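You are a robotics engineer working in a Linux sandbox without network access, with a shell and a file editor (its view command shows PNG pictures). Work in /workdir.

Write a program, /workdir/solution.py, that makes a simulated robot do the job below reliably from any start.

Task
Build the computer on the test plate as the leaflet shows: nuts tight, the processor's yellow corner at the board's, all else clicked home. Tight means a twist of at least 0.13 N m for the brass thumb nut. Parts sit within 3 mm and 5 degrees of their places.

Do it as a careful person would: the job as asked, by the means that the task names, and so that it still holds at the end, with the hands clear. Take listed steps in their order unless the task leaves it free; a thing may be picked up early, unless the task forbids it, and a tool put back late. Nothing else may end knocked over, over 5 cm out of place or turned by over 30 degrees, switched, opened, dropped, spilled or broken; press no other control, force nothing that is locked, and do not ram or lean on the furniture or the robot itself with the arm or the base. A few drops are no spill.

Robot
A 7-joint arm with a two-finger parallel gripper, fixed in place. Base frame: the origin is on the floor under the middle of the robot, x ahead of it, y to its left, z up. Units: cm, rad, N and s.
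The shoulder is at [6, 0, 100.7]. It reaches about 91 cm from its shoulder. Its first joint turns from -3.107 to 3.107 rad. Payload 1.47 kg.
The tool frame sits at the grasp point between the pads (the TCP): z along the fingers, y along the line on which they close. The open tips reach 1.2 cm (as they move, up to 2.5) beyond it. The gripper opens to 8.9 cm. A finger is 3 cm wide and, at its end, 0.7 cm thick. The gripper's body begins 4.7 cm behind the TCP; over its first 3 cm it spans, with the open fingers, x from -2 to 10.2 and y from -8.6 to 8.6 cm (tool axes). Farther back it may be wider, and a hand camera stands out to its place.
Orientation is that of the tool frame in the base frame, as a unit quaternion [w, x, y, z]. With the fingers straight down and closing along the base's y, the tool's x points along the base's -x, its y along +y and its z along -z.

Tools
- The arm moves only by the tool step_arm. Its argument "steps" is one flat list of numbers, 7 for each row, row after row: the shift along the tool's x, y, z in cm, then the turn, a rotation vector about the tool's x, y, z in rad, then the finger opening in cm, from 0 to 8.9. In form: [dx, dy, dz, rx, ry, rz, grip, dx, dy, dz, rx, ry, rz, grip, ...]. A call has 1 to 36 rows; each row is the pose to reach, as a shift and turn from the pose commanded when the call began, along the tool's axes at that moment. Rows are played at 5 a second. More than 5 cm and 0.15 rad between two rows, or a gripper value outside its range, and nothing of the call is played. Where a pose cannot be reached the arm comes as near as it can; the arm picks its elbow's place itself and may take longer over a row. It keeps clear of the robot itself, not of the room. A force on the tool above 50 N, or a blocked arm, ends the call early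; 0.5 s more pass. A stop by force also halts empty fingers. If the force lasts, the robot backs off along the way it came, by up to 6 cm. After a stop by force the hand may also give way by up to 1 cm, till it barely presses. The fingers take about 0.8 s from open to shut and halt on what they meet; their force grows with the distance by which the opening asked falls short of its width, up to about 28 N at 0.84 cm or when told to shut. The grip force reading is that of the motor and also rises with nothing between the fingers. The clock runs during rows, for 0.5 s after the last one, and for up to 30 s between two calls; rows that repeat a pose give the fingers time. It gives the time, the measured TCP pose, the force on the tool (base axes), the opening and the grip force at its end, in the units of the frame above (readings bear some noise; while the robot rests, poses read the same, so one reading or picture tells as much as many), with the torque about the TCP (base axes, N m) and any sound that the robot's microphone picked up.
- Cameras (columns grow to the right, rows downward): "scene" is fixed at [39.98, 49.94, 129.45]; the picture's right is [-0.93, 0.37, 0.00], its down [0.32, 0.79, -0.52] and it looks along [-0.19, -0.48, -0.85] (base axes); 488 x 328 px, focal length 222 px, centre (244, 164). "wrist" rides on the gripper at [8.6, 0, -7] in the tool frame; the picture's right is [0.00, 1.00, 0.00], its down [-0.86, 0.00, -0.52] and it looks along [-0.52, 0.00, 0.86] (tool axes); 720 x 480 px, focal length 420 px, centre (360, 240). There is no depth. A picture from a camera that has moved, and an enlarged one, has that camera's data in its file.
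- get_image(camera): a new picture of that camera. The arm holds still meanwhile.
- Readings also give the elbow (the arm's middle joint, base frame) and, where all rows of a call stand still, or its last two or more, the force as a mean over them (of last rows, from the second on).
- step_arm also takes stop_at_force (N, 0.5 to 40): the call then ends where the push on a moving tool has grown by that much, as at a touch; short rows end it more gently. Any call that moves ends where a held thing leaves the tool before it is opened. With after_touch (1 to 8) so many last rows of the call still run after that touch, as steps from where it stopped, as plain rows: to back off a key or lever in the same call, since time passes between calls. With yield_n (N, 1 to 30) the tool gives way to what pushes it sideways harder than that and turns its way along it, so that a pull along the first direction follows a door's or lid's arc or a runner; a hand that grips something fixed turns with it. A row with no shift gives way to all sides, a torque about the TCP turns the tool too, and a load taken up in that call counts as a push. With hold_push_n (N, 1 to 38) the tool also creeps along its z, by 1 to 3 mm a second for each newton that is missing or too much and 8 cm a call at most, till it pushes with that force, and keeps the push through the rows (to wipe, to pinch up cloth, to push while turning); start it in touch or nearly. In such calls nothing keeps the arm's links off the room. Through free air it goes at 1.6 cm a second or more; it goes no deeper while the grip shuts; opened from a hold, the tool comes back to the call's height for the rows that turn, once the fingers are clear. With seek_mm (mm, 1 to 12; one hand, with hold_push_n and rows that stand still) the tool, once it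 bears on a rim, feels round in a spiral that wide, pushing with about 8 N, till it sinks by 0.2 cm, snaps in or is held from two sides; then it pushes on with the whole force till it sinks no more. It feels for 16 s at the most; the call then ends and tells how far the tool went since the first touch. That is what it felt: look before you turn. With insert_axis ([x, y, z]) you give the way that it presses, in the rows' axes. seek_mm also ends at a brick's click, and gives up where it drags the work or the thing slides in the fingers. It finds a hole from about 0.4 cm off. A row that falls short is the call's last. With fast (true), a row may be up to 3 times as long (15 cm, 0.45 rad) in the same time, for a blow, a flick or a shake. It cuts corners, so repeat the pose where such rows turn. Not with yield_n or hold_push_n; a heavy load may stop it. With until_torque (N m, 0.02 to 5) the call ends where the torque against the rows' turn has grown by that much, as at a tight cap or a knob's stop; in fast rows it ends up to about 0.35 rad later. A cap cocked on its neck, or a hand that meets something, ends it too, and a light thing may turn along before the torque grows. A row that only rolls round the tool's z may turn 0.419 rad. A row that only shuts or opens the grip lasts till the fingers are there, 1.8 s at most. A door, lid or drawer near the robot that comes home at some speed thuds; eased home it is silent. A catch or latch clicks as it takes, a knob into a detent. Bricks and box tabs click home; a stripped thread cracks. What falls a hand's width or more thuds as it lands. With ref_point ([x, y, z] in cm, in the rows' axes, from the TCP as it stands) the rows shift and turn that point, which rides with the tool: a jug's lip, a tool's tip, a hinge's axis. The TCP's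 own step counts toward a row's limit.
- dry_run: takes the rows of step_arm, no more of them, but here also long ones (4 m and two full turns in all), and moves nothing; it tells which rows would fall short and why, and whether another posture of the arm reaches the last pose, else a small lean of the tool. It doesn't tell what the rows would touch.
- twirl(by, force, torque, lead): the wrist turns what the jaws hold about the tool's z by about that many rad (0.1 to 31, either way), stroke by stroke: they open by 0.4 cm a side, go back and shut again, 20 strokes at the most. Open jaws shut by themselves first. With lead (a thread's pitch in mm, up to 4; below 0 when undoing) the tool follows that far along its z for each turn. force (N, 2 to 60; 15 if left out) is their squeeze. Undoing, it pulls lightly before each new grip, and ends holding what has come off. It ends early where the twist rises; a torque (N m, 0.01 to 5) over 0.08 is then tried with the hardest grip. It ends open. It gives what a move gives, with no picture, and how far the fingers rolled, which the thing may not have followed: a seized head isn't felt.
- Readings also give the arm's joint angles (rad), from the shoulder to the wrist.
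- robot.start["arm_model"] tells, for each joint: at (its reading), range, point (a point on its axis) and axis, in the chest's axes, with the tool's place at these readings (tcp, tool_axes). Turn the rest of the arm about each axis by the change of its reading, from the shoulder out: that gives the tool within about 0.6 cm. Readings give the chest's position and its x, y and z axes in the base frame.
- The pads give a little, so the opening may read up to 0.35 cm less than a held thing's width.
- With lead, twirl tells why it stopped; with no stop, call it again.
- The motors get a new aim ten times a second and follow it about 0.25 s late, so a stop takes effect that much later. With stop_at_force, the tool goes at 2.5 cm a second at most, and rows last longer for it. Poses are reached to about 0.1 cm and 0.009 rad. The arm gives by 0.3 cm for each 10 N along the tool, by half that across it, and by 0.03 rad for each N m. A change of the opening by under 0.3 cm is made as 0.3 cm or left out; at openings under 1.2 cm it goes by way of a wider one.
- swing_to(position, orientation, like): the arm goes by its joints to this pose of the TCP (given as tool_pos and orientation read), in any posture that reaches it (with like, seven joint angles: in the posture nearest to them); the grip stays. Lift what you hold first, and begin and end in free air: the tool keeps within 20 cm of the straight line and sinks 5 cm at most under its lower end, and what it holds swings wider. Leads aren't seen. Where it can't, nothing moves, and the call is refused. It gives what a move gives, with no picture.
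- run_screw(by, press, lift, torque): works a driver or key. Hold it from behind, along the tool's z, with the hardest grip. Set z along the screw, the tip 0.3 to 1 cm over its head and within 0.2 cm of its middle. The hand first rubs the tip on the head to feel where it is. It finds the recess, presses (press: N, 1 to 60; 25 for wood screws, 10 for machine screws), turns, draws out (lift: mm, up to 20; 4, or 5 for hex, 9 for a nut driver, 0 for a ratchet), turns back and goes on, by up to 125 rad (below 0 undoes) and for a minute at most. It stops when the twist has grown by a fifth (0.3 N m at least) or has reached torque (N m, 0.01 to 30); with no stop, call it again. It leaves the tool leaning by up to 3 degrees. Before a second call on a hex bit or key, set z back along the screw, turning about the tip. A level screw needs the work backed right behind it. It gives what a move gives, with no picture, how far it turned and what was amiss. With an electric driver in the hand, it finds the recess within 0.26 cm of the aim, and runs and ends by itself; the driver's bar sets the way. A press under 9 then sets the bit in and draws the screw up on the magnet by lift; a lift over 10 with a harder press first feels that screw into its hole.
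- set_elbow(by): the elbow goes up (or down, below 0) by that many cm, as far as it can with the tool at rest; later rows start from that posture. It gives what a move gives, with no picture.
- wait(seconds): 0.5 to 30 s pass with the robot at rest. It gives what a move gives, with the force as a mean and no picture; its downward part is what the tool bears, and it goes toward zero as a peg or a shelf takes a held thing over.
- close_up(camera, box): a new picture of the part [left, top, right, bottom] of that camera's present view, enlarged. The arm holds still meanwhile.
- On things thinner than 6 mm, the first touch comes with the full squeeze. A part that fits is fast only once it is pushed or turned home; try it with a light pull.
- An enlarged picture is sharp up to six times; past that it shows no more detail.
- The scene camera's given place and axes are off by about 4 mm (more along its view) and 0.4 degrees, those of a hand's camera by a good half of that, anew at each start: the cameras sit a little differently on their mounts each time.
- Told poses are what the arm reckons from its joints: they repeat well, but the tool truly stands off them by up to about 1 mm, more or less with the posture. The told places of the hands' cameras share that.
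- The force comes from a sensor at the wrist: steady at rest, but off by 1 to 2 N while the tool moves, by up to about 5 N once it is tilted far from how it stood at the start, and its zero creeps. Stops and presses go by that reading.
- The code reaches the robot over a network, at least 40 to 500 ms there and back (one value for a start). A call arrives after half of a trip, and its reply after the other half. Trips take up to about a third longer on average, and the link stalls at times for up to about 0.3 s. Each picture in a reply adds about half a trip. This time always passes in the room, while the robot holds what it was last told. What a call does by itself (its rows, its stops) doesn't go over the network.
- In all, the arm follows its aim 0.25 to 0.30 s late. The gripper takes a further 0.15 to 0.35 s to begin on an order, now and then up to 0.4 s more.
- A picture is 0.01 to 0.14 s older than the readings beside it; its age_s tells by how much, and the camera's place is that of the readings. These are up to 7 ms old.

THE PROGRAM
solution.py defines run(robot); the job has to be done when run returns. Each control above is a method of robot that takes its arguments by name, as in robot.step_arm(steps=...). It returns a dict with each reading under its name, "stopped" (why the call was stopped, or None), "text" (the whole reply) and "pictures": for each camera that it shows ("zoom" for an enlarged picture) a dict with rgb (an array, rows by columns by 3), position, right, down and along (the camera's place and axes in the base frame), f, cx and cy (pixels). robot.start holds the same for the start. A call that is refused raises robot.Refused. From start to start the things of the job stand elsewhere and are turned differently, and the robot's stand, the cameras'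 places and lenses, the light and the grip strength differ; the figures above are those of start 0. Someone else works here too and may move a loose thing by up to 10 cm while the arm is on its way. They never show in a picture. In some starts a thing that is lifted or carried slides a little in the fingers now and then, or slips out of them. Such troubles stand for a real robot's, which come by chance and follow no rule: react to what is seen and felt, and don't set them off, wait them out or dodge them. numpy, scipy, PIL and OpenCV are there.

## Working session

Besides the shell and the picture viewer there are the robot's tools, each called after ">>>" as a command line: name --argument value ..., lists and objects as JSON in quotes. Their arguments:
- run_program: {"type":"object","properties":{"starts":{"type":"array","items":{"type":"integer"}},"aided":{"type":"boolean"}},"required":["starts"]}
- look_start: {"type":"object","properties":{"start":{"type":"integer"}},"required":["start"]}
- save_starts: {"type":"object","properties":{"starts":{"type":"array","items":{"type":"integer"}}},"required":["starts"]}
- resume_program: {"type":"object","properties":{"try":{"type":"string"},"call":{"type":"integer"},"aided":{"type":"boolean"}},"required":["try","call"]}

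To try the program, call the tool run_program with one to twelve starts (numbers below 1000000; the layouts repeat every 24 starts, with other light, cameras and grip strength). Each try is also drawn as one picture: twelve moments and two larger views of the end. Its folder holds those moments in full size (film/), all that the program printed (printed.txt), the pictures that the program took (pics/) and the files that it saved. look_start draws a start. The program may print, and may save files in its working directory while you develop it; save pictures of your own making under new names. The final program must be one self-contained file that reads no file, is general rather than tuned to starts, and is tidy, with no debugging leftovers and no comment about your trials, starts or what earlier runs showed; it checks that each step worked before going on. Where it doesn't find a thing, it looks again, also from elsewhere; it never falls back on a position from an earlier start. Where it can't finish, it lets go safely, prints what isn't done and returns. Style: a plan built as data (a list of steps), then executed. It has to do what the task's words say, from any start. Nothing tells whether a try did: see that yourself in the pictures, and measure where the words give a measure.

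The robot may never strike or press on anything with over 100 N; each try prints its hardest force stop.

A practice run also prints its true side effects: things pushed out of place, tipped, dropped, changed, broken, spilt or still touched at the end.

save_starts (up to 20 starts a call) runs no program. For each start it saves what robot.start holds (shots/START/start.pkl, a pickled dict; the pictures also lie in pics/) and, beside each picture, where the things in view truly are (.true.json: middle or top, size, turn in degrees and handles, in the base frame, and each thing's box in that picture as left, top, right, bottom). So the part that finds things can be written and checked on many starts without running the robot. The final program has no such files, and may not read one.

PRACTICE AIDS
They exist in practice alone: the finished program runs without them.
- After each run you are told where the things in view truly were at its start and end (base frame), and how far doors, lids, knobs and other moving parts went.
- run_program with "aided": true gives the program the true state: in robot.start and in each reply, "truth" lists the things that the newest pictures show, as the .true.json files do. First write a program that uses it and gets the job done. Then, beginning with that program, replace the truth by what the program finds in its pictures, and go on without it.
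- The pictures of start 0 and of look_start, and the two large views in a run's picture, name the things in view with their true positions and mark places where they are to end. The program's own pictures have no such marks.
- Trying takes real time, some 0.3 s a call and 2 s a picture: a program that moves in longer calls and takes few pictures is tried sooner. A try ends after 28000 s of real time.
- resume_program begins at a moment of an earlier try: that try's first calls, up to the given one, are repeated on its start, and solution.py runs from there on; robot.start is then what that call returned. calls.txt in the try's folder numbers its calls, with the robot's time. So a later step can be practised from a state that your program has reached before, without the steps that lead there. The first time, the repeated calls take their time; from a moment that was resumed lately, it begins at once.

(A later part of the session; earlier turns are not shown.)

View /workdir/view/v066.png

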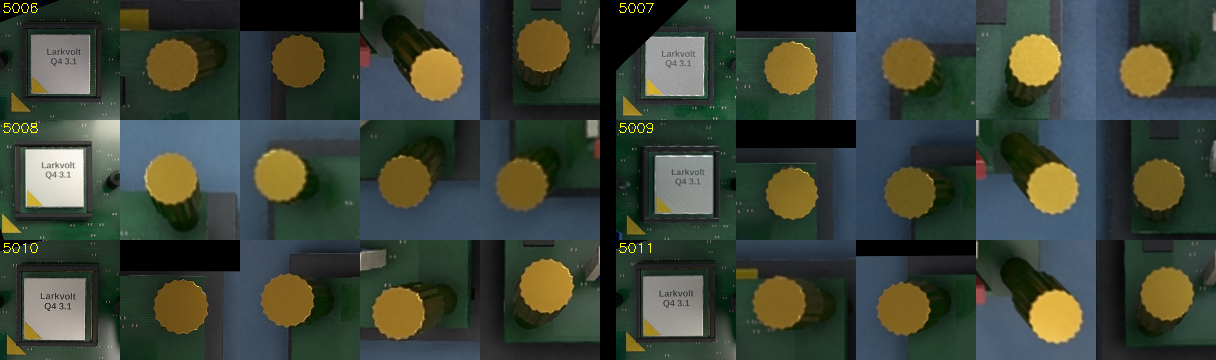

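```bash
cd /workdir/dev; cat src/70_job.py
```

```text
# ------------------------------------------------------------------ the job

# A part, what it goes on, its seat there, how far above the seat it can first touch, and how it is fixed.
Step = namedtuple("Step", "part host seat rim fasten")

HELD = (0.06, 0.03, 0.25, 0.005, 0.015, 0.005)   # doubt about a part in the fingers, in the tool's axes
SAGGING = (0.1, 0.1, 0.25, 0.03, 0.03, 0.01)     # the same for the board, which is held off its middle
THREAD, PITCH, TIGHT = 0.49, 0.07, 0.15          # a nut's travel, its travel per turn, its twist in N m
PUSH, PULL = 33, 7                               # newtons: enough to click any part home; a light pull
TRIES = 20


class Job:
    def __init__(self, robot):
        self.arm = Arm(robot)
        self.bench = Bench(self.arm)
        self.move, self.seat = None, None  # the move under way, and where on its host it brings the part
        self.origin = self.gripped = None  # the part's pose when the fingers shut, and that in the tool's frame
        self.failed = []                   # for each mishap in this step, the move that was under way
        self.misses = 0                    # how many grasps in a row have missed

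    def carry_out(self, plan):
        pending = list(plan)
        try:
            self.bench.explore()
            keep(self, pending)
            while pending:
                self.attempt(pending[0])
                pending.pop(0)
                keep(self, pending)
        except Trouble as trouble:
            trace('GAVE UP', trouble)
            print(f"Stopped: {trouble}. Not done:", ", ".join(step.part for step in pending))
        self.clear_away()

    def clear_away(self):
        """Puts back what is still held, and takes the hand out of the way."""
        try:
            for part in self.bench.held():
                self.set_down(part, self.origin)
            self.bench.travel(pulled_in(pose(10 * Z) @ self.arm.aim))
        except Trouble as trouble:
            print(f"The hand could not be cleared: {trouble}.")

    def attempt(self, step):
        """Works on a step till it is done; after a mishap it goes on from what it then sees."""
        part, host, self.failed = self.bench.things[step.part], self.bench.things[step.host], []
        for _ in range(TRIES):
            try:
                if self.advance(step, part, host):
                    return
            except Trouble as trouble:
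                trace('TROUBLE', step.part, trouble)
                show('trouble', self.bench.view(), [part])
                print(f"Mishap with the {step.part}: {trouble}.", flush=True)
                self.failed.append(self.move)
                if len(self.failed) > 1 and not any(self.failed[-2:]):
                    raise
                self.back_off(part)
        raise Trouble(f"the {step.part} could not be fitted")

    def holding(self):
        return -self.move.grasp.slack < self.arm.gap - self.move.grasp.width < 0.2

    def back_off(self, part):
        """Frees the hand after a mishap. A part that is still held and comes away stays in the fingers."""
        arm = self.arm
        arm.rest()
        if part.host is arm and self.holding() and not arm.probe(1.5 * Z, PULL) and self.holding():
            return
        part.put_on(None)
        self.bench.fallen.setdefault(part.name, [part.pose, self.move.source] if self.move else [part.pose])
        if arm.grip < arm.gap - 0.2:
            arm.set_grip(min(arm.gap + 1, 8.9))
        arm.probe(2.5 * Z, PULL, pace=0.5)

    def advance(self, step, part, host):
        """Moves a part to its seat, or to a stop on the way there; tells whether it is fitted."""
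        if part.host is self.arm and sum(move is self.move for move in self.failed) > 2:
            self.set_down(part, self.origin)
        if part.host is not self.arm:
            caught = self.prepare(step, part, host)
            if self.move is None:
                self.drag(part)
                return False
            if not self.take(part):
                if not caught:
                    raise Trouble(f"the {part.name} does not come up")
                (Job.tighten if part.shape is NUT else Job.press_home)(self, part, host, self.seat)
                return True
        if self.move.final or part.shape is BOARD:
            self.line_up(part, host, self.seat @ self.move.lean, step.rim)
            step.fasten(self, part, host, self.seat)
        else:
            self.set_down(part, self.move.target)
        return self.move.final

    def prepare(self, step, part, host):
        """Finds the part and plans its next move; tells whether it is in its seat already, in part or fully."""
        bench, self.move = self.bench, None
        if np.linalg.norm(part.centre - host.centre) > 15 if part.shape is BOARD else self.failed:
            bench.find(host)
        bench.find(part)
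        goal, terrain = host.pose @ step.seat, bench.terrain(part)
        move = (plan_move(part, goal, self.stops(part, goal), terrain, self.failed)
                or plan_rescue(part, bench.free_spots(part, 2), terrain, self.failed))
        if move is None or self.misses > 3:
            return False
        misses = [apart(frame, goal) for frame in part.shape.variants(part.pose)]
        distance, angle = min(misses, key=lambda miss: miss[1])
        caught = move.final and distance < step.rim + 0.2 and angle < 0.15
        self.move = move._replace(source=pose(part.pose[:3, 3], move.target[:3, :3])) if caught else move
        self.seat = inverse(host.pose) @ move.target
        trace('move', to_polar(move.source @ move.grasp.frame), to_polar(move.target @ move.grasp.frame), move.grasp.width, move.final, move.stroke, caught)
        return caught

    def stops(self, part, goal):
        """Where a part can be left for a while; it is not laid further from upright than it is."""
        shape, spots = part.shape, self.bench.free_spots(part, 2 if part.pose[2, 2] > -0.5 else 5)
        if shape is BOARD:
            return [Stop(goal @ at(yaw=np.pi))]

        def laid(up, height=0):
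            return [pose(spot + height * Z) @ at(yaw=yaw) @ shape.resting(up) for spot in spots
                    for yaw in np.arange(0, 2 * np.pi / (shape.symmetry if abs(up[2]) == 1 else 1) - 0.01, np.pi / 6)]

        stops = [Stop(frame) for up in shape.rests for frame in laid(up)
                 if up[2] > part.pose[2, 2] - 0.5 and shape not in ((MEMORY, DONGLE, CARD) if up[2] else (CELL,))]
        if part.pose[2, 2] < -0.5:  # upside down: let go far enough tipped, it rolls over
            up = unit(X + Z * (0.27 if shape in (CELL, PROCESSOR) else -0.4))
            stops += [Stop(frame, 3 * height, HANDLING) for height in (0.7, 1.5, 2.5, 4) for frame in laid(up, height)]
        if shape in (MEMORY, CARD) and part.pose[2, 2] < 0.9:
            stops += self.ledges(part, goal)
        return stops

    def ledges(self, part, goal):
        """Stops for a toppled card or memory module: flat on the fan, with its upper edge overhanging."""
        shape, terrain, stops = part.shape, self.bench.terrain(part), []
        for up, top in product(shape.rests[1:], FAN.variants(self.bench.things["fan"].pose @ at(z=1.4))):
            shift = (2.5 - 0.7 * shape.feel[2], 0, -(shape.outline @ up).min())
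            frame = top @ pose(shift, np.array([Z, np.cross(up, Z), up]))
            scooping, fitting = grasp_costs(shape, [tipped_up(shape, frame), goal], terrain)
            stops.append(Stop(frame, 0, HANDLING + (scooping + np.minimum(fitting, 50)).min()))
        return stops

    def take(self, part):
        """Grasps the part; tells whether it comes up under a light pull."""
        arm, grasp = self.arm, self.move.grasp
        self.misses += 1
        tool = (self.scoop if self.move.scooped else self.straddle)(part, grasp)
        arm.set_grip(0)
        trace('grip', arm.gap, grasp.width, (tool - arm.pose)[:3, 3], arm.force)
        if not self.holding():
            raise Trouble(f"the {part.name} is not between the fingers as it should be")
        miss = inverse(arm.pose) @ tool
        self.gripped = pose(miss[:3, 3] * (1, 0, 1)) @ spin(turn_of(miss) * Y) @ inverse(grasp.frame)
        part.host, part.offset = arm, self.gripped
        self.origin = part.pose
        stuck = arm.probe(1.3 * Z, PULL, pace=0.3)
        trace('lift', stuck, arm.force)
        if stuck:
            self.ease_off()
        self.must_hold(part)
        self.misses = 0
        return not stuck

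    def drag(self, part):
        """Draws a part that cannot be grasped where it lies toward open room, under the fingertips."""
        arm, points = self.arm, place(part.pose, surface(part.shape))
        middle = points[np.linalg.norm((points - points.mean(axis=0))[:, :2], axis=1) < 0.4]
        shift, self.misses = way_out(points[::7], self.bench.terrain(part)), 0
        self.bench.come_over(middle[middle[:, 2].argmax()], 1, thing=part)
        if arm.probe(-2.5 * Z, 5):
            arm.probe(shift, 10, pace=0.4)
        trace('DRAGGED', shift, arm.stopped, arm.force)
        arm.glide(pose(2 * Z) @ arm.aim)
        self.bench.fallen[part.name] = [part.pose]

    def draw_near(self, part, tool, opened):
        """Stops short of a tool pose for a last look at the part."""
        self.bench.travel(pulled_in(tool @ pose(-5 * Z)), opened)
        if self.bench.refit(part, [self.bench.view()], 0.6, LYING) < SEEN:
            raise Trouble(f"the {part.name} is no longer where it was")

    def straddle(self, part, grasp):
        """Lowers the open fingers round the part; gives the tool pose of the grasp."""
        arm, bench = self.arm, self.bench
        part.pose = self.move.source
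        tool, heights = part.pose @ grasp.frame, place(part.pose, part.shape.outline)[:, 2]
        if np.ptp(heights) < 0.7:
            rise = bench.feel(np.r_[part.centre[:2], heights.max()], 0.5, [pose(axes=tool[:3, :3])])
            part.pose = pose(rise * Z) @ part.pose
        self.draw_near(part, tool, grasp.opened)
        if part.shape.symmetry == ROUND and abs(part.pose[2, 2]) > 0.9:
            part.pose = pose(part.pose[:3, 3], self.move.source[:3, :3])
        tool = part.pose @ grasp.frame
        back = unit(Z - tool[2, 1] * tool[:3, 1])
        bench.travel(pose((grasp.depth + 0.4) * back) @ tool)
        lowest = tool[:3, 3] - max(0.38 - grasp.depth, 0) * back
        if arm.probe(lowest - arm.aim[:3, 3], 4, pace=0.3) and arm.pose[2, 3] - tool[2, 3] > 0.3 * grasp.depth:
            raise Trouble(f"the fingers met something on their way round the {part.name}")
        return tool

    def scoop(self, part, grasp):
        """Slips a finger under a part's overhanging edge and tips it up between the pads; gives the tool pose."""
        arm, opened = self.arm, grasp.opened + grasp.depth
        self.draw_near(part, tipped_up(part.shape, part.pose) @ grasp.frame, opened)
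        tipped = tipped_up(part.shape, part.pose)
        tool, back = tipped @ grasp.frame, tipped[:3, 2]
        down = -np.sign(tool[2, 1]) * tool[:3, 1]
        underside = ((place(part.pose, part.shape.outline) - tool[:3, 3]) @ down).max()
        self.bench.travel(pose((underside + 0.12 - opened / 2) * down + (grasp.depth + 1) * back) @ tool)
        arm.probe(-(grasp.depth + 1.4) * back, 3, pace=0.2)
        show('under', self.bench.view(), [part])
        trace('under', arm.stopped, (arm.pose - tool)[:3, 3] @ back)
        arm.glide(pose(0.1 * back + grasp.depth * np.sin(SCOOP) * Z) @ arm.aim, 0.3)
        arm.set_grip(0)
        show('tipped', self.bench.view(), [])
        trace('shut', arm.gap, arm.force)
        arm.glide(pose(part.shape.feel[2] * np.sin(SCOOP) * Z) @ arm.aim, 0.4)
        return arm.pose

    def must_hold(self, part):
        if not self.holding():
            raise Trouble(f"the {part.name} has slipped out of the fingers")

    def find_in_hand(self, part, views):
        """Sees how far a part has slid in the fingers. Unlike what is behind it, it is the same in all views."""
        for view in views:
            view.told = views[-1].told
        trials = []
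        for slide in np.arange(-0.3, min(self.move.grasp.depth, 1.3), 0.3):
            part.offset = pose(slide * Z) @ self.gripped
            share = fit([part], views, [SAGGING if part.shape is BOARD else HELD], 0.3, axes=self.arm.pose[:3, :3])[0]
            least = min(contrast(part.shape, part.pose, [view], 0.08)[0] for view in views)
            trials.append((share + least - 0.15 * abs(slide), part.offset))
        part.offset = max(trials, key=lambda trial: trial[0])[1]
        trace('held', part.name, max(t[0] for t in trials), place(part.offset, part.shape.mark.centre) - place(self.gripped, part.shape.mark.centre), turn_of(part.offset @ inverse(self.gripped)) * 1000, self.arm.gap, np.array([t[0] for t in trials]))
        show('hover', view, [part], list(self.bench.things.values()))

    def line_up(self, part, host, seat, rim):
        """Brings the held part just over its seat, going by pictures that show both."""
        arm, bench = self.arm, self.bench

        def hovering(height):
            return pose((rim + height) * Z) @ host.pose @ seat @ inverse(part.offset)

        bench.travel(pulled_in(hovering(2)))
        views = [bench.view()]
        if part.shape is not BOARD and not bench.confirm(host, views[0]):
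            bench.find(host)
            bench.travel(pulled_in(hovering(2)))
            views = [bench.view()]
        self.find_in_hand(part, views)
        arm.glide(hovering(0.9))
        views.append(bench.view())
        self.find_in_hand(part, views)
        if part.shape is not BOARD:
            bench.confirm(host, views[1])
        arm.play(arm.line(hovering(0.3), 0.5), stop_at_force=4)

    def height(self, part, host, seat):
        return (inverse(host.pose @ seat) @ part.pose)[2, 3]

    def lower(self, part, host, seat, force=3):
        """Lowers the held part till it touches; gives how far above its seat that is."""
        slid = max(0, (part.offset - self.gripped)[2, 3])
        travel = self.height(part, host, seat) + slid + 0.4 + force * GIVE_ALONG
        touched = self.arm.probe(-travel * Z, force, pace=0.1)
        self.arm.rest()
        trace('lowered', touched, (inverse(host.pose @ seat) @ part.pose)[:3, 3], self.arm.force)
        self.must_hold(part)
        if not touched:
            raise Trouble(f"the {part.name} touched nothing")
        return self.height(part, host, seat)

    def release(self, part, host):
        self.arm.set_grip(self.move.grasp.opened)
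        part.put_on(host)
        self.arm.glide(pose((self.move.grasp.depth + 0.6) * Z) @ self.arm.aim, 0.6)

    def set_down(self, part, frame):
        self.bench.travel(pulled_in(pose(2 * Z) @ frame @ inverse(self.gripped)))
        self.arm.glide(pose(2 * Z) @ frame @ inverse(self.gripped))
        self.arm.probe(-2.4 * Z, 3, pace=0.12)
        self.must_hold(part)
        self.release(part, None)
        part.pose = pose(part.pose[:3, 3] * (1, 1, 0) + frame[2, 3] * Z, frame[:3, :3])
        if abs(part.shape.rests @ frame[2, :3]).max() < 0.995:
            self.bench.fallen[part.name] = [part.pose]

    def check_seat(self, part, host, seat):
        """Looks whether the part sits in its place; in doubt, once more from elsewhere."""
        arm, bench = self.arm, self.bench
        bench.travel(pulled_in(arm.aim @ pose(-4 * Z)), max(arm.grip, 5))
        if not (self.seated(part, host, seat, bench.view())
                or self.seated(part, host, seat, bench.look_at(part.centre, 18 + part.shape.radius))):
            raise Trouble(f"the {part.name} is not in its place")

    def seated(self, part, host, seat, view):
        bench, part.pose = self.bench, host.pose @ seat
        bench.confirm(host, view)
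        quality = bench.refit(part, [view], 0.4, LYING)
        miss = inverse(seat) @ part.offset
        trace('SEATED', part.name, quality, miss[:3, 3], turn_of(miss), self.arm.snaps)
        part.pose = host.pose @ seat
        return (quality > SEEN - 0.1 and np.linalg.norm(miss[:3, 3]) < 0.25
                and (part.shape is not PROCESSOR or abs(turn_of(miss)[2]) < 0.08))

    def lay_board(self, board, plate, seat):
        if self.lower(board, plate, seat) > 0.25:
            self.lower(board, plate, seat, 8)
        self.release(board, None)
        board.pose = plate.pose @ seat
        views = [self.bench.look_at(board.centre, 30, roll) for roll in (-0.8, 0.8)]
        self.bench.refit(board, views, 1, FREE_HEIGHT)
        self.bench.refit(plate, views, 1)
        miss = inverse(plate.pose @ seat) @ board.pose
        trace('SEATED board', miss[:3, 3], turn_of(miss))
        if np.linalg.norm(miss[:3, 3]) > 0.3:
            raise Trouble("the motherboard is not down on the studs")
        board.pose = pose(-miss[2, 3] * Z) @ board.pose
        if self.move.final:
            plate.host, plate.offset = board, inverse(seat)

    def lay_in(self, part, host, seat):
        if self.lower(part, host, seat) > 0.11:
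            self.seek(5)
        self.release(part, host)
        self.check_seat(part, host, seat)

    def press_in(self, part, host, seat):
        snaps = self.arm.snaps
        self.lower(part, host, seat)
        self.release(part, host)
        self.press_till_click(part, host, seat, snaps)

    def push_in(self, part, host, seat):
        arm, snaps = self.arm, self.arm.snaps
        self.lower(part, host, seat)
        for _ in range(2):
            if arm.snaps == snaps and self.height(part, host, seat) < 0.3:
                self.bear_down(0.5)
            if arm.snaps == snaps:
                self.seek(PUSH)
                trace('after seek', (inverse(host.pose @ seat) @ part.pose)[:3, 3], arm.snaps - snaps)
        if arm.snaps == snaps and self.height(part, host, seat) > 0.3:
            raise Trouble(f"the {part.name} did not go in")
        self.release(part, host)
        self.press_till_click(part, host, seat, snaps)

    def press_till_click(self, part, host, seat, snaps):
        for _ in range(2):
            if self.arm.snaps == snaps:
                self.press(part, host, seat)
        if self.arm.snaps == snaps:
            raise Trouble(f"the {part.name} did not click")
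        self.check_seat(part, host, seat)

    def press_home(self, part, host, seat):
        """Makes sure of a part that sits in its seat and withstands a pull."""
        self.release(part, host)
        self.press(part, host, seat)
        self.check_seat(part, host, seat)

    def bear_down(self, travel):
        """Pushes straight down, further by as much as the arm gives, and comes back by that much."""
        arm, give = self.arm, self.arm.give(1.3 * PUSH * Z)
        down = arm.line(pose(-travel * Z - give) @ arm.aim, 0.12)
        arm.play(down + [pose(share * give) @ down[-1] for share in (0, 0.25, 0.5, 0.75, 1)], stop_at_force=PUSH)
        trace('pushed', arm.stopped, arm.force, arm.snaps)
        self.ease_off()

    def ease_off(self):
        arm = self.arm
        arm.rest()
        if np.linalg.norm(arm.force) > 5:
            arm.glide(pose(0.85 * arm.give(arm.force)) @ arm.aim, 0.3)
            trace('eased', arm.force)

    def seek(self, force):
        self.arm.rest(8, hold_push_n=force, seek_mm=3, insert_axis=(-self.arm.aim[2, :3]).tolist())
        trace('seek', self.arm.stopped, self.arm.force)
        self.ease_off()

    def press(self, part, host, seat):
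        self.bench.come_over(place(host.pose @ seat, part.shape.feel), self.height(part, host, seat) + 0.6)
        self.arm.probe(-2 * Z, 3)
        self.bear_down(0.3)
        self.arm.glide(pose(1.5 * Z) @ self.arm.aim)

    def screw_on(self, nut, board, seat):
        if self.lower(nut, board, seat) > THREAD + 0.17:
            self.seek(6)
        trace('after seek', (inverse(board.pose @ seat) @ nut.pose)[:3, 3], self.arm.force)
        if abs(self.height(nut, board, seat) - THREAD) > 0.28:
            raise Trouble(f"the {nut.name} did not slip onto its stud")
        self.tighten(nut, board, seat)

    def tighten(self, nut, board, seat):
        """Turns the nut stroke by stroke till the twist stops it, and then makes it firm.

        Between strokes the hand moves over by as much as the stud was pushing it aside."""
        arm, move = self.arm, self.move
        start, axis, total, stalls = arm.pose, nut.pose[:3, 3], 0, 0
        while True:
            idle = arm.twist(axis)
            arm.set_grip(0)
            if stalls:
                angle, stalled = self.make_firm(axis, idle)
            else:
                angle = self.turn(axis, -move.stroke, push=0.08 * (total < 7), until_torque=TIGHT)
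                stalled = "torque" in (arm.stopped or "")
            stalls, total = (stalls + 1) * stalled, total - angle
            trace('stroke', angle, total, stalls, arm.force, arm.gap)
            if stalls >= (2 if total > 5 * THREAD / PITCH else 4):
                break
            if total > 14 * THREAD / PITCH:
                raise Trouble(f"the {nut.name} turns without getting tight")
            gripping = arm.force
            arm.set_grip(move.grasp.opened)
            aside = GIVE_ACROSS * (gripping - arm.force) * (1, 1, 0)
            trace('aside', aside * 10)
            axis, start = axis + aside, pose(aside) @ start
            self.turn(axis, -angle, end=pose(-min(total * PITCH / (2 * np.pi), THREAD) * Z) @ start)
        self.release(nut, board)
        self.check_seat(nut, board, seat)

    def make_firm(self, axis, idle):
        """Turns on in small steps till the full twist has been read twice; gives the angle and whether it was.

        No stop is used here, because after a stop the hand turns back a little."""
        angle, firm = 0, 0
        while angle > -0.55 and firm < 2:
            angle += min(self.turn(axis, -0.06, pace=0.03), -0.03)
            firm += self.arm.twist(axis) - idle > TIGHT
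            trace('firm', angle, self.arm.twist(axis) - idle, self.arm.torque[2], idle)
        return angle, firm == 2

    def turn(self, axis, angle, pace=0.4, push=0.0, end=None, **options):
        """Turns the hand about an upright axis, following the thread down; gives the angle reached."""
        arm = self.arm
        start, upright = arm.aim, arm.aim[2, 2] < -0.9995
        angles = angle * spaced(angle, pace if upright else min(pace, 0.14))[1:]
        tools = [pose((min(a, 0) * PITCH / (2 * np.pi) - push) * Z) @ turned(start, a * Z, axis) for a in angles]
        arm.play(tools + [end] * (end is not None), fast=bool(upright), **options)
        return angle / 2 + wrap(np.arctan2(*(arm.pose @ inverse(start))[1::-1, 0]) - angle / 2)


PLAN = [
    Step("motherboard", "test plate", at(z=BOARD_LEVEL), 1.0, Job.lay_board),
    *[Step(name, "motherboard", at(x, y), STUD_TOP - BOARD_LEVEL, Job.screw_on)
      for name, (x, y) in zip(LOOSE_PARTS, STUDS)],
    Step("processor", "motherboard", at(0.5, 2, 0.36), 0.2, Job.lay_in),
    Step("coin cell", "motherboard", at(6, -1.3, 0.4), 0.2, Job.press_in),
    Step("heat sink", "motherboard", at(0.5, 2, 0.8), 0.95, Job.push_in),
    Step("fan", "motherboard", at(0.5, 2, 3.4), 0.45, Job.push_in),
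    Step("second memory module", "motherboard", at(0, -4.3, 0.22), 0.95, Job.push_in),
    Step("first memory module", "motherboard", at(0, -6.8, 0.22), 0.95, Job.push_in),
    Step("dongle", "motherboard", at(6.2, 4.8, 0.42), 0.95, Job.push_in),
    Step("power module", "motherboard", at(9.2, 1.5, 0.2), 0.95, Job.push_in),
    Step("graphics card", "motherboard", at(-7.2, 1.2, 0.22), 0.55, Job.push_in),
]


def run(robot):
    Job(robot).carry_out(PLAN)
```

```bash
cd /workdir/dev; cat src/60_bench.py
```

```text
# ------------------------------------------------------------------ the bench

# Camera stations for a look over the whole bench: bearing in degrees, height, tilt of the hand.
SURVEY = ([(turn, 129, 0.71) for turn in (58, 34, 10, -14, -38)] + [(turn, 117, 0.35) for turn in (-30, -7, 16, 39)])
LOOSE_PARTS = {**{f"{which} nut": NUT for which in ("first", "second", "third", "fourth")},
               "heat sink": SINK, "fan": FAN, "power module": MODULE}
KNOWN = (0.15, 0.15, 0.05, 0.002, 0.002, 0.01)  # doubt about a thing that has been seen from close by
SEEN, SURE = 0.42, 0.6  # the quality of fit at which a thing counts as seen, and as surely seen


class Bench:
    """What is known of the things on the bench, and the moves and looks that rest on it."""

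    def __init__(self, arm):
        self.arm, self.things, self.mount = arm, {}, np.eye(4)
        self.fallen = {}  # for each thing that has been lost track of, poses in which it may be
        self.shifts = cycle([(0, 0, 0), (11, 0, -0.15), (-11, 0, -0.08)])
        self.level = 74.0  # a bench's usual height, until it has been touched
        self.clutter = np.zeros(MAP_CELLS, np.float32)  # the height of what is not part of the job
        self.ground = np.ones(MAP_CELLS, bool)          # where a small part could lie

    def terrain(self, left_out=None):
        standing = [thing for thing in self.others(left_out) if thing.host is not self.arm]
        return Terrain(standing, self.level, self.clutter, self.ground)

    def held(self):
        return [thing for thing in self.things.values() if thing.host is self.arm]

    def travel(self, tool, grip=None):
        """Moves the hand, with what it holds, through free air."""
        arm = self.arm
        tips, body = hand_points(round(arm.gap, 1), round(max(arm.gap, grip or 0), 1))
        load = [place(thing.offset, skin(solid.min(axis=0), solid.max(axis=0), 1.5))
                for thing in self.held() for solid in thing.shape.solids[:4]]
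        start, goal, askew, pace = arm.polar, to_polar(tool), arm.askew, 2 if load else 3.5
        swung = askew or np.linalg.norm(((goal - start) * POLAR_SCALE)[[0, 1, 5]]) > SWING
        points = np.vstack([tips[::7], body[::2], *load])
        up, across, down = self.terrain().route(start, goal, points, 19 * askew, swung, bool(load))
        arm.grip = arm.grip if grip is None else grip
        if swung:
            arm.follow(up, pace)
            beyond = from_polar(across)[-1]
            if askew:
                arm.unwind(beyond)
            elif arm.askew or not arm.swing(beyond, posture(beyond)):
                down = np.vstack([across, down])
            arm.follow(down, pace)
        else:
            arm.follow(np.vstack([up, across, down]), pace)
        arm.rest(1)
        if np.linalg.norm(arm.pose[:3, 3] - tool[:3, 3]) > 1:
            raise Trouble("the arm did not get to where it was sent")

    def view(self):
        arm = self.arm
        return View(arm.robot.get_image(camera="wrist")["pictures"]["wrist"], arm.pose[:3, 3], arm.gap, self.mount)

    def look_at(self, point, distance=22, roll=0.0, slant=0.0):
        """Takes a picture of a point from above or at a slant, where the shut fingers do not hide it."""
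        tools, preference = [], []
        for tilt, extra in product((0, 0.15, 0.35, 0.55, 0.75, 0.9), np.arange(-6, 7) * 0.4):
            frame = hand(bearing(point) + roll + extra, tilt)
            tools.append(pose(point - place(frame @ CAMERA, distance * unit(Z - 0.15 * Y))) @ frame)
            preference.append(3 * extra ** 2 + 25 * (tilt + slant - 0.55) ** 2)
        self.travel(self.terrain().best(tools, 0, preference), grip=0)
        return self.view()

    def look_round(self, point, distance):
        return [self.look_at(point, distance, roll, slant) for roll, slant in ((-1.05, 0.5), (0, -0.35), (1.05, 0.5))]

    def survey(self):
        """Pictures of the whole bench; each time from slightly different places."""
        views, shift = [], next(self.shifts)
        for turn, height, tilt in np.add(SURVEY, shift):
            frame = hand(np.radians(turn), tilt)
            station = SHOULDER * (1, 1, 0) + place(at(yaw=np.radians(turn)), (42, 0, height))
            self.travel(pose(station - place(frame, CAMERA[:3, 3])) @ frame, grip=0)
            views.append(self.view())
        return views

    def come_over(self, point, height, frames=None, thing=None):
        """Brings the tips of the shut fingers to this height over a point, which may be on a thing."""
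        frames = frames or [hand(heading, tilt) for heading in np.arange(16) * np.pi / 8 for tilt in TILTS[:11]]
        tools = [pose(point + 0.3 * Z - lowest_point(frame, 0)) @ frame for frame in frames]
        tool = pose((height - 0.3) * Z) @ (self.terrain(thing).best(tools, 0) if len(tools) > 1 else tools[0])
        self.travel(pulled_in(pose(1.5 * Z) @ tool), grip=0)
        self.arm.glide(tool)

    def feel(self, point, doubt, frames=None):
        """Touches a point from above; gives by how much it lies higher than was thought."""
        self.come_over(point, doubt, frames)
        if not self.arm.probe(-2 * doubt * Z, 2.5, pace=0.12):
            raise Trouble("the fingers touched nothing")
        self.arm.rest()
        error = self.arm.pose[2, 3] + lowest_point(self.arm.pose, 0)[2] - point[2]
        self.arm.glide(pose(Z) @ self.arm.aim)
        trace('feel', error)
        return error

    def explore(self):
        """Finds everything, the bench's height, and how the camera truly sits on the hand."""
        views = self.survey()
        for name, shape in (("parts holder", STOCKED_HOLDER), ("test plate", PLATE), ("motherboard", BOARD)):
            views += self.pick_out({name: shape}, views)
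        holder, plate, board = self.things.values()
        for name, (shape, pocket) in POCKETS.items():
            self.things[name] = Thing(name, shape, holder.pose @ pocket, holder)
        self.map_clutter(views)
        rise = self.feel(place(plate.pose, PLATE.feel), 2) + plate.pose[2, 3] - self.level
        self.level += rise
        for thing, height in ((holder, HOLDER_TOP), (plate, 0), (board, REST_LEVEL)):
            thing.pose = pose(Z * (self.level + height - thing.pose[2, 3])) @ thing.pose
        near = [self.look_at(place(holder.pose, (5, -3, 0)), distance, roll)
                for distance, roll in ((24, -2.4), (30, -1.4), (20, 0), (30, 1.4), (24, 2.4))]
        self.calibrate(holder, near)
        trace('mount', self.mount[:3, 3], turn_of(self.mount) * 1000, 'level', self.level)
        fit([plate, board], views, [LYING, LYING], 0.5)
        holder.shape = HOLDER
        self.pick_out(LOOSE_PARTS, views + near)
        self.map_clutter(views)
        show('survey', views[1], list(self.things.values()))
        show('near', views[6], [])

    def calibrate(self, thing, views):
        """Fits the camera's mount to views of a thing from all sides, beginning from several guesses."""
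        start, trials = thing.pose, []
        for shift in (0 * X, X, -X, Y, -Y):
            self.mount[:], thing.pose = pose(0.35 * shift), start
            track(thing, views, 1, 0)
            for reach in (0.6, 0.3, 0.3):
                share = fit([thing], views, [LYING], reach, calibrate=True)[0]
            trials.append((share - 0.02 * shift.any(), self.mount.copy(), thing.pose))
        share, self.mount[:], thing.pose = best_first(trials)[0]
        trace('shares', np.array([trial[0] for trial in trials]))
        if share < SEEN:
            raise Trouble("the hand camera could not be calibrated")

    def map_clutter(self, views):
        """Whatever hides the bench's own colour, and is no thing of the job, stands in the way."""
        plate, size = self.things["test plate"], MAP_CELLS[::-1]
        around = place(plate.pose, [(x, y, 0) for x in range(-13, 14) for y in (-12, 12)])
        samples = [view.values(view.project(around)[0], 1.4) for view in views]
        colour = np.median(np.vstack([values[clear > 0] for values, clear in samples]), axis=0)
        square = np.array([(x, y, self.level) for x in (30, 70) for y in (-20, 20)])
        bare, shown, pale, open_to_view = np.zeros((4, *MAP_CELLS), bool)
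        for view in views:
            free, layer = np.ones_like(view.clear), np.float32(view.channels(1.4))
            for thing in self.things.values():
                for solid in thing.shape.solids:
                    outline = cv2.convexHull(view.project(place(thing.pose, solid))[0].astype(np.int32))
                    cv2.fillConvexPoly(free, outline, 0)
            free = view.clear * cv2.erode(free, np.ones((9, 9), np.uint8))
            alike = np.linalg.norm((layer - colour)[..., 1:4], axis=2) < 0.45 * np.linalg.norm(colour[1:4])
            warp = cv2.getPerspectiveTransform(np.float32(view.project(square)[0]), np.float32(cells(square)))
            for total, mask in ((bare, free * alike), (shown, view.clear), (open_to_view, free),
                                (pale, free * (layer[..., 0] > colour[0] + 0.08))):
                total |= cv2.warpPerspective(mask, warp, size, flags=cv2.INTER_NEAREST) > 0
        other = cv2.morphologyEx(np.uint8(open_to_view & ~bare), cv2.MORPH_OPEN, np.ones((8, 8), np.uint8))
        large = cv2.morphologyEx(other | ~shown, cv2.MORPH_OPEN, np.ones((75, 75), np.uint8))
        tall = large & (cv2.blur(np.float32(pale | ~shown), (80, 80)) > 0.4)
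        cv2.circle(tall, cells(SHOULDER).tolist(), 62 * MAP_SCALE, 0, -1)
        self.ground = large == 0
        inward = cv2.distanceTransform(widened(tall, 1.5), cv2.DIST_L2, 3) / MAP_SCALE
        self.clutter = np.maximum(np.float32(3.5) * other, 4 * inward)
        board = self.things["motherboard"]
        cv2.fillConvexPoly(self.clutter, cv2.convexHull(cells(place(board.pose, corners((-6, -6, 0), (6, 6, 0))))), 2.5)

    def supports(self, point):
        """The heights of what a small part might lie on at this point."""
        heights = [self.level] if read_map(self.ground, point + corners((-3, -3, 0), (3, 3, 0))).any() else []
        for name in ("parts holder", "test plate", "motherboard"):
            slab = self.things[name].shape.solids[0]
            inside = (slab.max(axis=0) - abs(place(inverse(self.things[name].pose), point)))[:2].min()
            if inside > -2:
                heights = (heights if inside < 3 else []) + [place(self.things[name].pose, slab)[:, 2].max()]
        return heights

    def pick_out(self, wanted, views):
        """Finds the wanted things in the views, or in further ones, which it gives."""
        further = []
        for shape in dict.fromkeys(wanted.values()):
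            names = [name for name in wanted if wanted[name] is shape]
            for attempt in range(3):
                hits = self.candidates(shape, shape.rests if attempt else shape.rests[:1], views + further)
                for quality, thing in distinct(hits)[:len(names) + 2]:
                    if names and quality < SURE:
                        further.append(self.look_at(thing.centre, 22 + shape.radius, 0.5 * attempt))
                        quality = self.refit(thing, further[-1:], 1)
                    trace('candidate', names[:1], quality, thing.pose)
                    if names and quality > (SEEN + SURE) / 2:
                        thing.name = names.pop(0)
                        self.things[thing.name] = thing
                if not names:
                    break
                further += self.survey()
            else:
                raise Trouble(f"the {names[0]} was not found")
        return further

    def others(self, thing=None):
        return [other for other in self.things.values() if other is not thing and other.name not in self.fallen]

    def candidates(self, shape, rests, views, supports=None):
        """Where the views may show this shape, apart from the things already known."""
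        known = self.others()
        height = {PLATE: 0, STOCKED_HOLDER: 0, BOARD: REST_LEVEL - 0.16}.get(shape)
        levels = (supports or self.supports) if height is None else lambda _: [self.level + height]
        level, doubt = self.level + (height or 0), self.doubt(shape)
        return [(quality, thing) for up in rests
                for quality, thing in detect(shape, up, views, level, levels, known, doubt)
                if quality > SEEN - 0.2 and is_new(thing, known)]

    def hypotheses(self, shape, views, hints, middle, reach):
        """Poses around a point that a lost thing may have: near the hints, or lying any way up on anything."""
        terrain = self.terrain()

        def supports(point):
            heights = self.supports(point)
            top = max(read_map(terrain.fine, point), read_map(terrain.clutter, point))
            if top < self.level + 3.2 and all(abs(top - height) > 0.3 for height in heights):
                heights.append(top)
            near = np.linalg.norm((point - middle)[:2]) < reach and np.linalg.norm(point - SHOULDER) < 92
            return heights if near else []

        def landed(frame):
            points = place(frame, surface(shape)[::7])
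            return pose(min((read_map(terrain.fine, points) - points[:, 2]).max(), 0) * Z) @ frame

        hinted = [Thing("", shape, frame) for frame in [*hints, *map(landed, hints)]]
        hits = [(track(thing, views, 1.2, 0.3, LYING, self.others()) + 0.02, thing) for thing in hinted]
        leans = [unit(a + b) for a, b in combinations(shape.rests, 2) if a @ b == 0 and reach < np.inf]
        return self.possible(hits + self.candidates(shape, [*shape.rests, *leans], views, supports))

    def possible(self, hits):
        """The hits, best first, that are neither sunk into something nor things already known."""
        heights, known = self.terrain().fine, self.others()

        def exposed(thing):
            points = place(thing.pose, thing.shape.outline)
            ground = np.median(read_map(heights, (points + thing.centre) / 2))
            lowest, highest = points[:, 2].min(), points[:, 2].max()
            return lowest > self.level - 0.35 and highest > ground and thing.centre[2] > ground - 1

        def buried(thing):
            points = place(thing.pose, surface(thing.shape)[::7])
            return (points[:, 2] < read_map(heights, points) - 0.3).mean()

        return sorted([(quality, thing) for quality, thing in hits if exposed(thing) and is_new(thing, known)],
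                      key=lambda hit: buried(hit[1]) - hit[0])

    def scrutinise(self, shape, views, hints, middle):
        """The pose, level or leaning, any way round, that fits close views of a lost thing best: (quality, thing)."""
        hits = self.hypotheses(shape, views, hints, middle, shape.radius + 1)[:6]
        for _, level in hits[:]:
            raised, leaning = Thing("", shape, level.pose), Thing("", shape, tumble(shape, level.pose, views))
            hits += [(refine(raised, views, FREE_HEIGHT, self.others()) - 0.02, raised),
                     (refine(leaning, views, LEANING, self.others()) - 0.06, leaning)]
        for _, best in self.possible(hits)[:2 * (len(shape.rests) > 1)]:
            twins = [Thing("", shape, turned(best.pose, np.pi * axis, best.centre)) for axis in best.pose[:3, :3].T]
            hits += [(refine(twin, views, LEANING, self.others()) - 0.08, twin) for twin in twins]
        trace('scrutinised', [(round(float(q), 2), brief(t.pose)) for q, t in self.possible(hits)[:3]])
        return self.possible(hits)[:1]

    def search_for(self, thing):
        """Finds a thing that has fallen or been moved: around where it was, then all over the bench."""
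        shape, hints, found = thing.shape, self.fallen[thing.name], []
        middle = np.r_[thing.centre[:2], read_map(self.terrain().fine, thing.centre) + 0.5]
        for distance in (24, 42, None, None):
            views = self.look_round(middle, distance + shape.radius) if distance else self.survey()
            for _, guess in distinct(self.hypotheses(shape, views, hints, middle, distance or np.inf))[:2]:
                views = self.look_round(guess.centre, 18 + shape.radius)
                for quality, best in self.scrutinise(shape, views, [guess.pose], guess.centre):
                    stayed = any(apart(best.pose, frame)[0] < 0.8 for frame in hints)
                    if shape in PRINTS and not stayed:
                        best.pose = by_print(best, views)
                    found = best_first(found + [(quality + 0.1 * stayed, best)])
                    show('found', views[1], [best], self.others())
                if found and found[0][0] > SURE:
                    return found[0][1].pose
        if not found or found[0][0] < (SEEN + SURE) / 2:
            raise Trouble(f"the {thing.name} was not found")
        return found[0][1].pose

    @staticmethod
    def doubt(shape):
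        return LEANING if shape is MODULE else LYING

    def refit(self, thing, views, span, doubt=None):
        """Fits a thing where it was thought to be, and near there; gives how well the better of the two fits."""
        doubt, others = doubt or self.doubt(thing.shape), self.others(thing)
        unmoved = Thing("", thing.shape, thing.pose)
        swing = np.pi if thing.shape is PROCESSOR else span / max(thing.shape.radius, 4)
        quality, thing.pose = best_first([(refine(unmoved, views, doubt, others), unmoved.pose),
                                          (track(thing, views, span, swing, doubt, others), thing.pose)])[0]
        trace('refit', thing.name, quality)
        show('refit', views[-1], [thing], self.others(thing))
        return quality

    def confirm(self, thing, view):
        """Refines a thing's pose if the view shows it about where it was thought to be."""
        before = thing.pose
        share = fit([thing], [view], [KNOWN], 0.3, self.others(thing))[0]
        trace('confirm', thing.name, share, (thing.pose - before)[:3, 3])
        show('confirm', view, [thing], self.others(thing))
        if share >= 0.5 or self.refit(thing, [view], 1, LYING) > SURE:
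            return True
        thing.pose = before
        return False

    def find(self, thing):
        """Looks at a thing where it was last seen, and searches for it if it is not there."""
        if thing.name not in self.fallen:
            before, middle = thing.pose, place(thing.pose, thing.shape.outline.mean(axis=0))
            distance = 18 + thing.shape.radius
            views = self.look_round(middle, distance + 2) if thing.shape is MODULE else [self.look_at(middle, distance)]
            if self.refit(thing, views, 1.2) > SURE:
                return
            thing.pose, self.fallen[thing.name] = before, [before]
        trace('LOST', thing.name)
        print(f"Searching for the {thing.name}.", flush=True)
        thing.pose = self.search_for(thing)
        lowest = place(thing.pose, thing.shape.outline)[:, 2].min()
        sunk = np.array([self.level, *self.supports(thing.centre)]) - lowest
        thing.pose = pose(sunk[sunk < 0.35].max(initial=0) * Z) @ thing.pose
        del self.fallen[thing.name]
        show('FOUND', self.view(), [thing], self.others(thing))

    def free_spots(self, part, count):
        """Up to so many places for a part, in easy reach and with bare bench around them."""
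        terrain, near = self.terrain(part), self.things["test plate"].centre
        free = self.ground & (self.clutter == 0) & (terrain.fat < self.level + 0.05)
        room = cv2.distanceTransform(np.uint8(free), cv2.DIST_L2, 3) / MAP_SCALE
        points = np.array([(x, y, self.level) for x in range(20, 80, 2) for y in range(-60, 60, 2)])
        merit = (np.minimum(read_map(room, points), 7) - 0.12 * abs(np.linalg.norm(points[:, :2], axis=1) - 52)
                 - 0.03 * np.linalg.norm(points - near, axis=1) - 100 * (read_map(room, points) < 3.6))
        spots = []
        while len(spots) < count and merit.max() > -50:
            spots.append(points[merit.argmax()])
            merit[np.linalg.norm(points - spots[-1], axis=1) < 10] -= 100
        return spots
```

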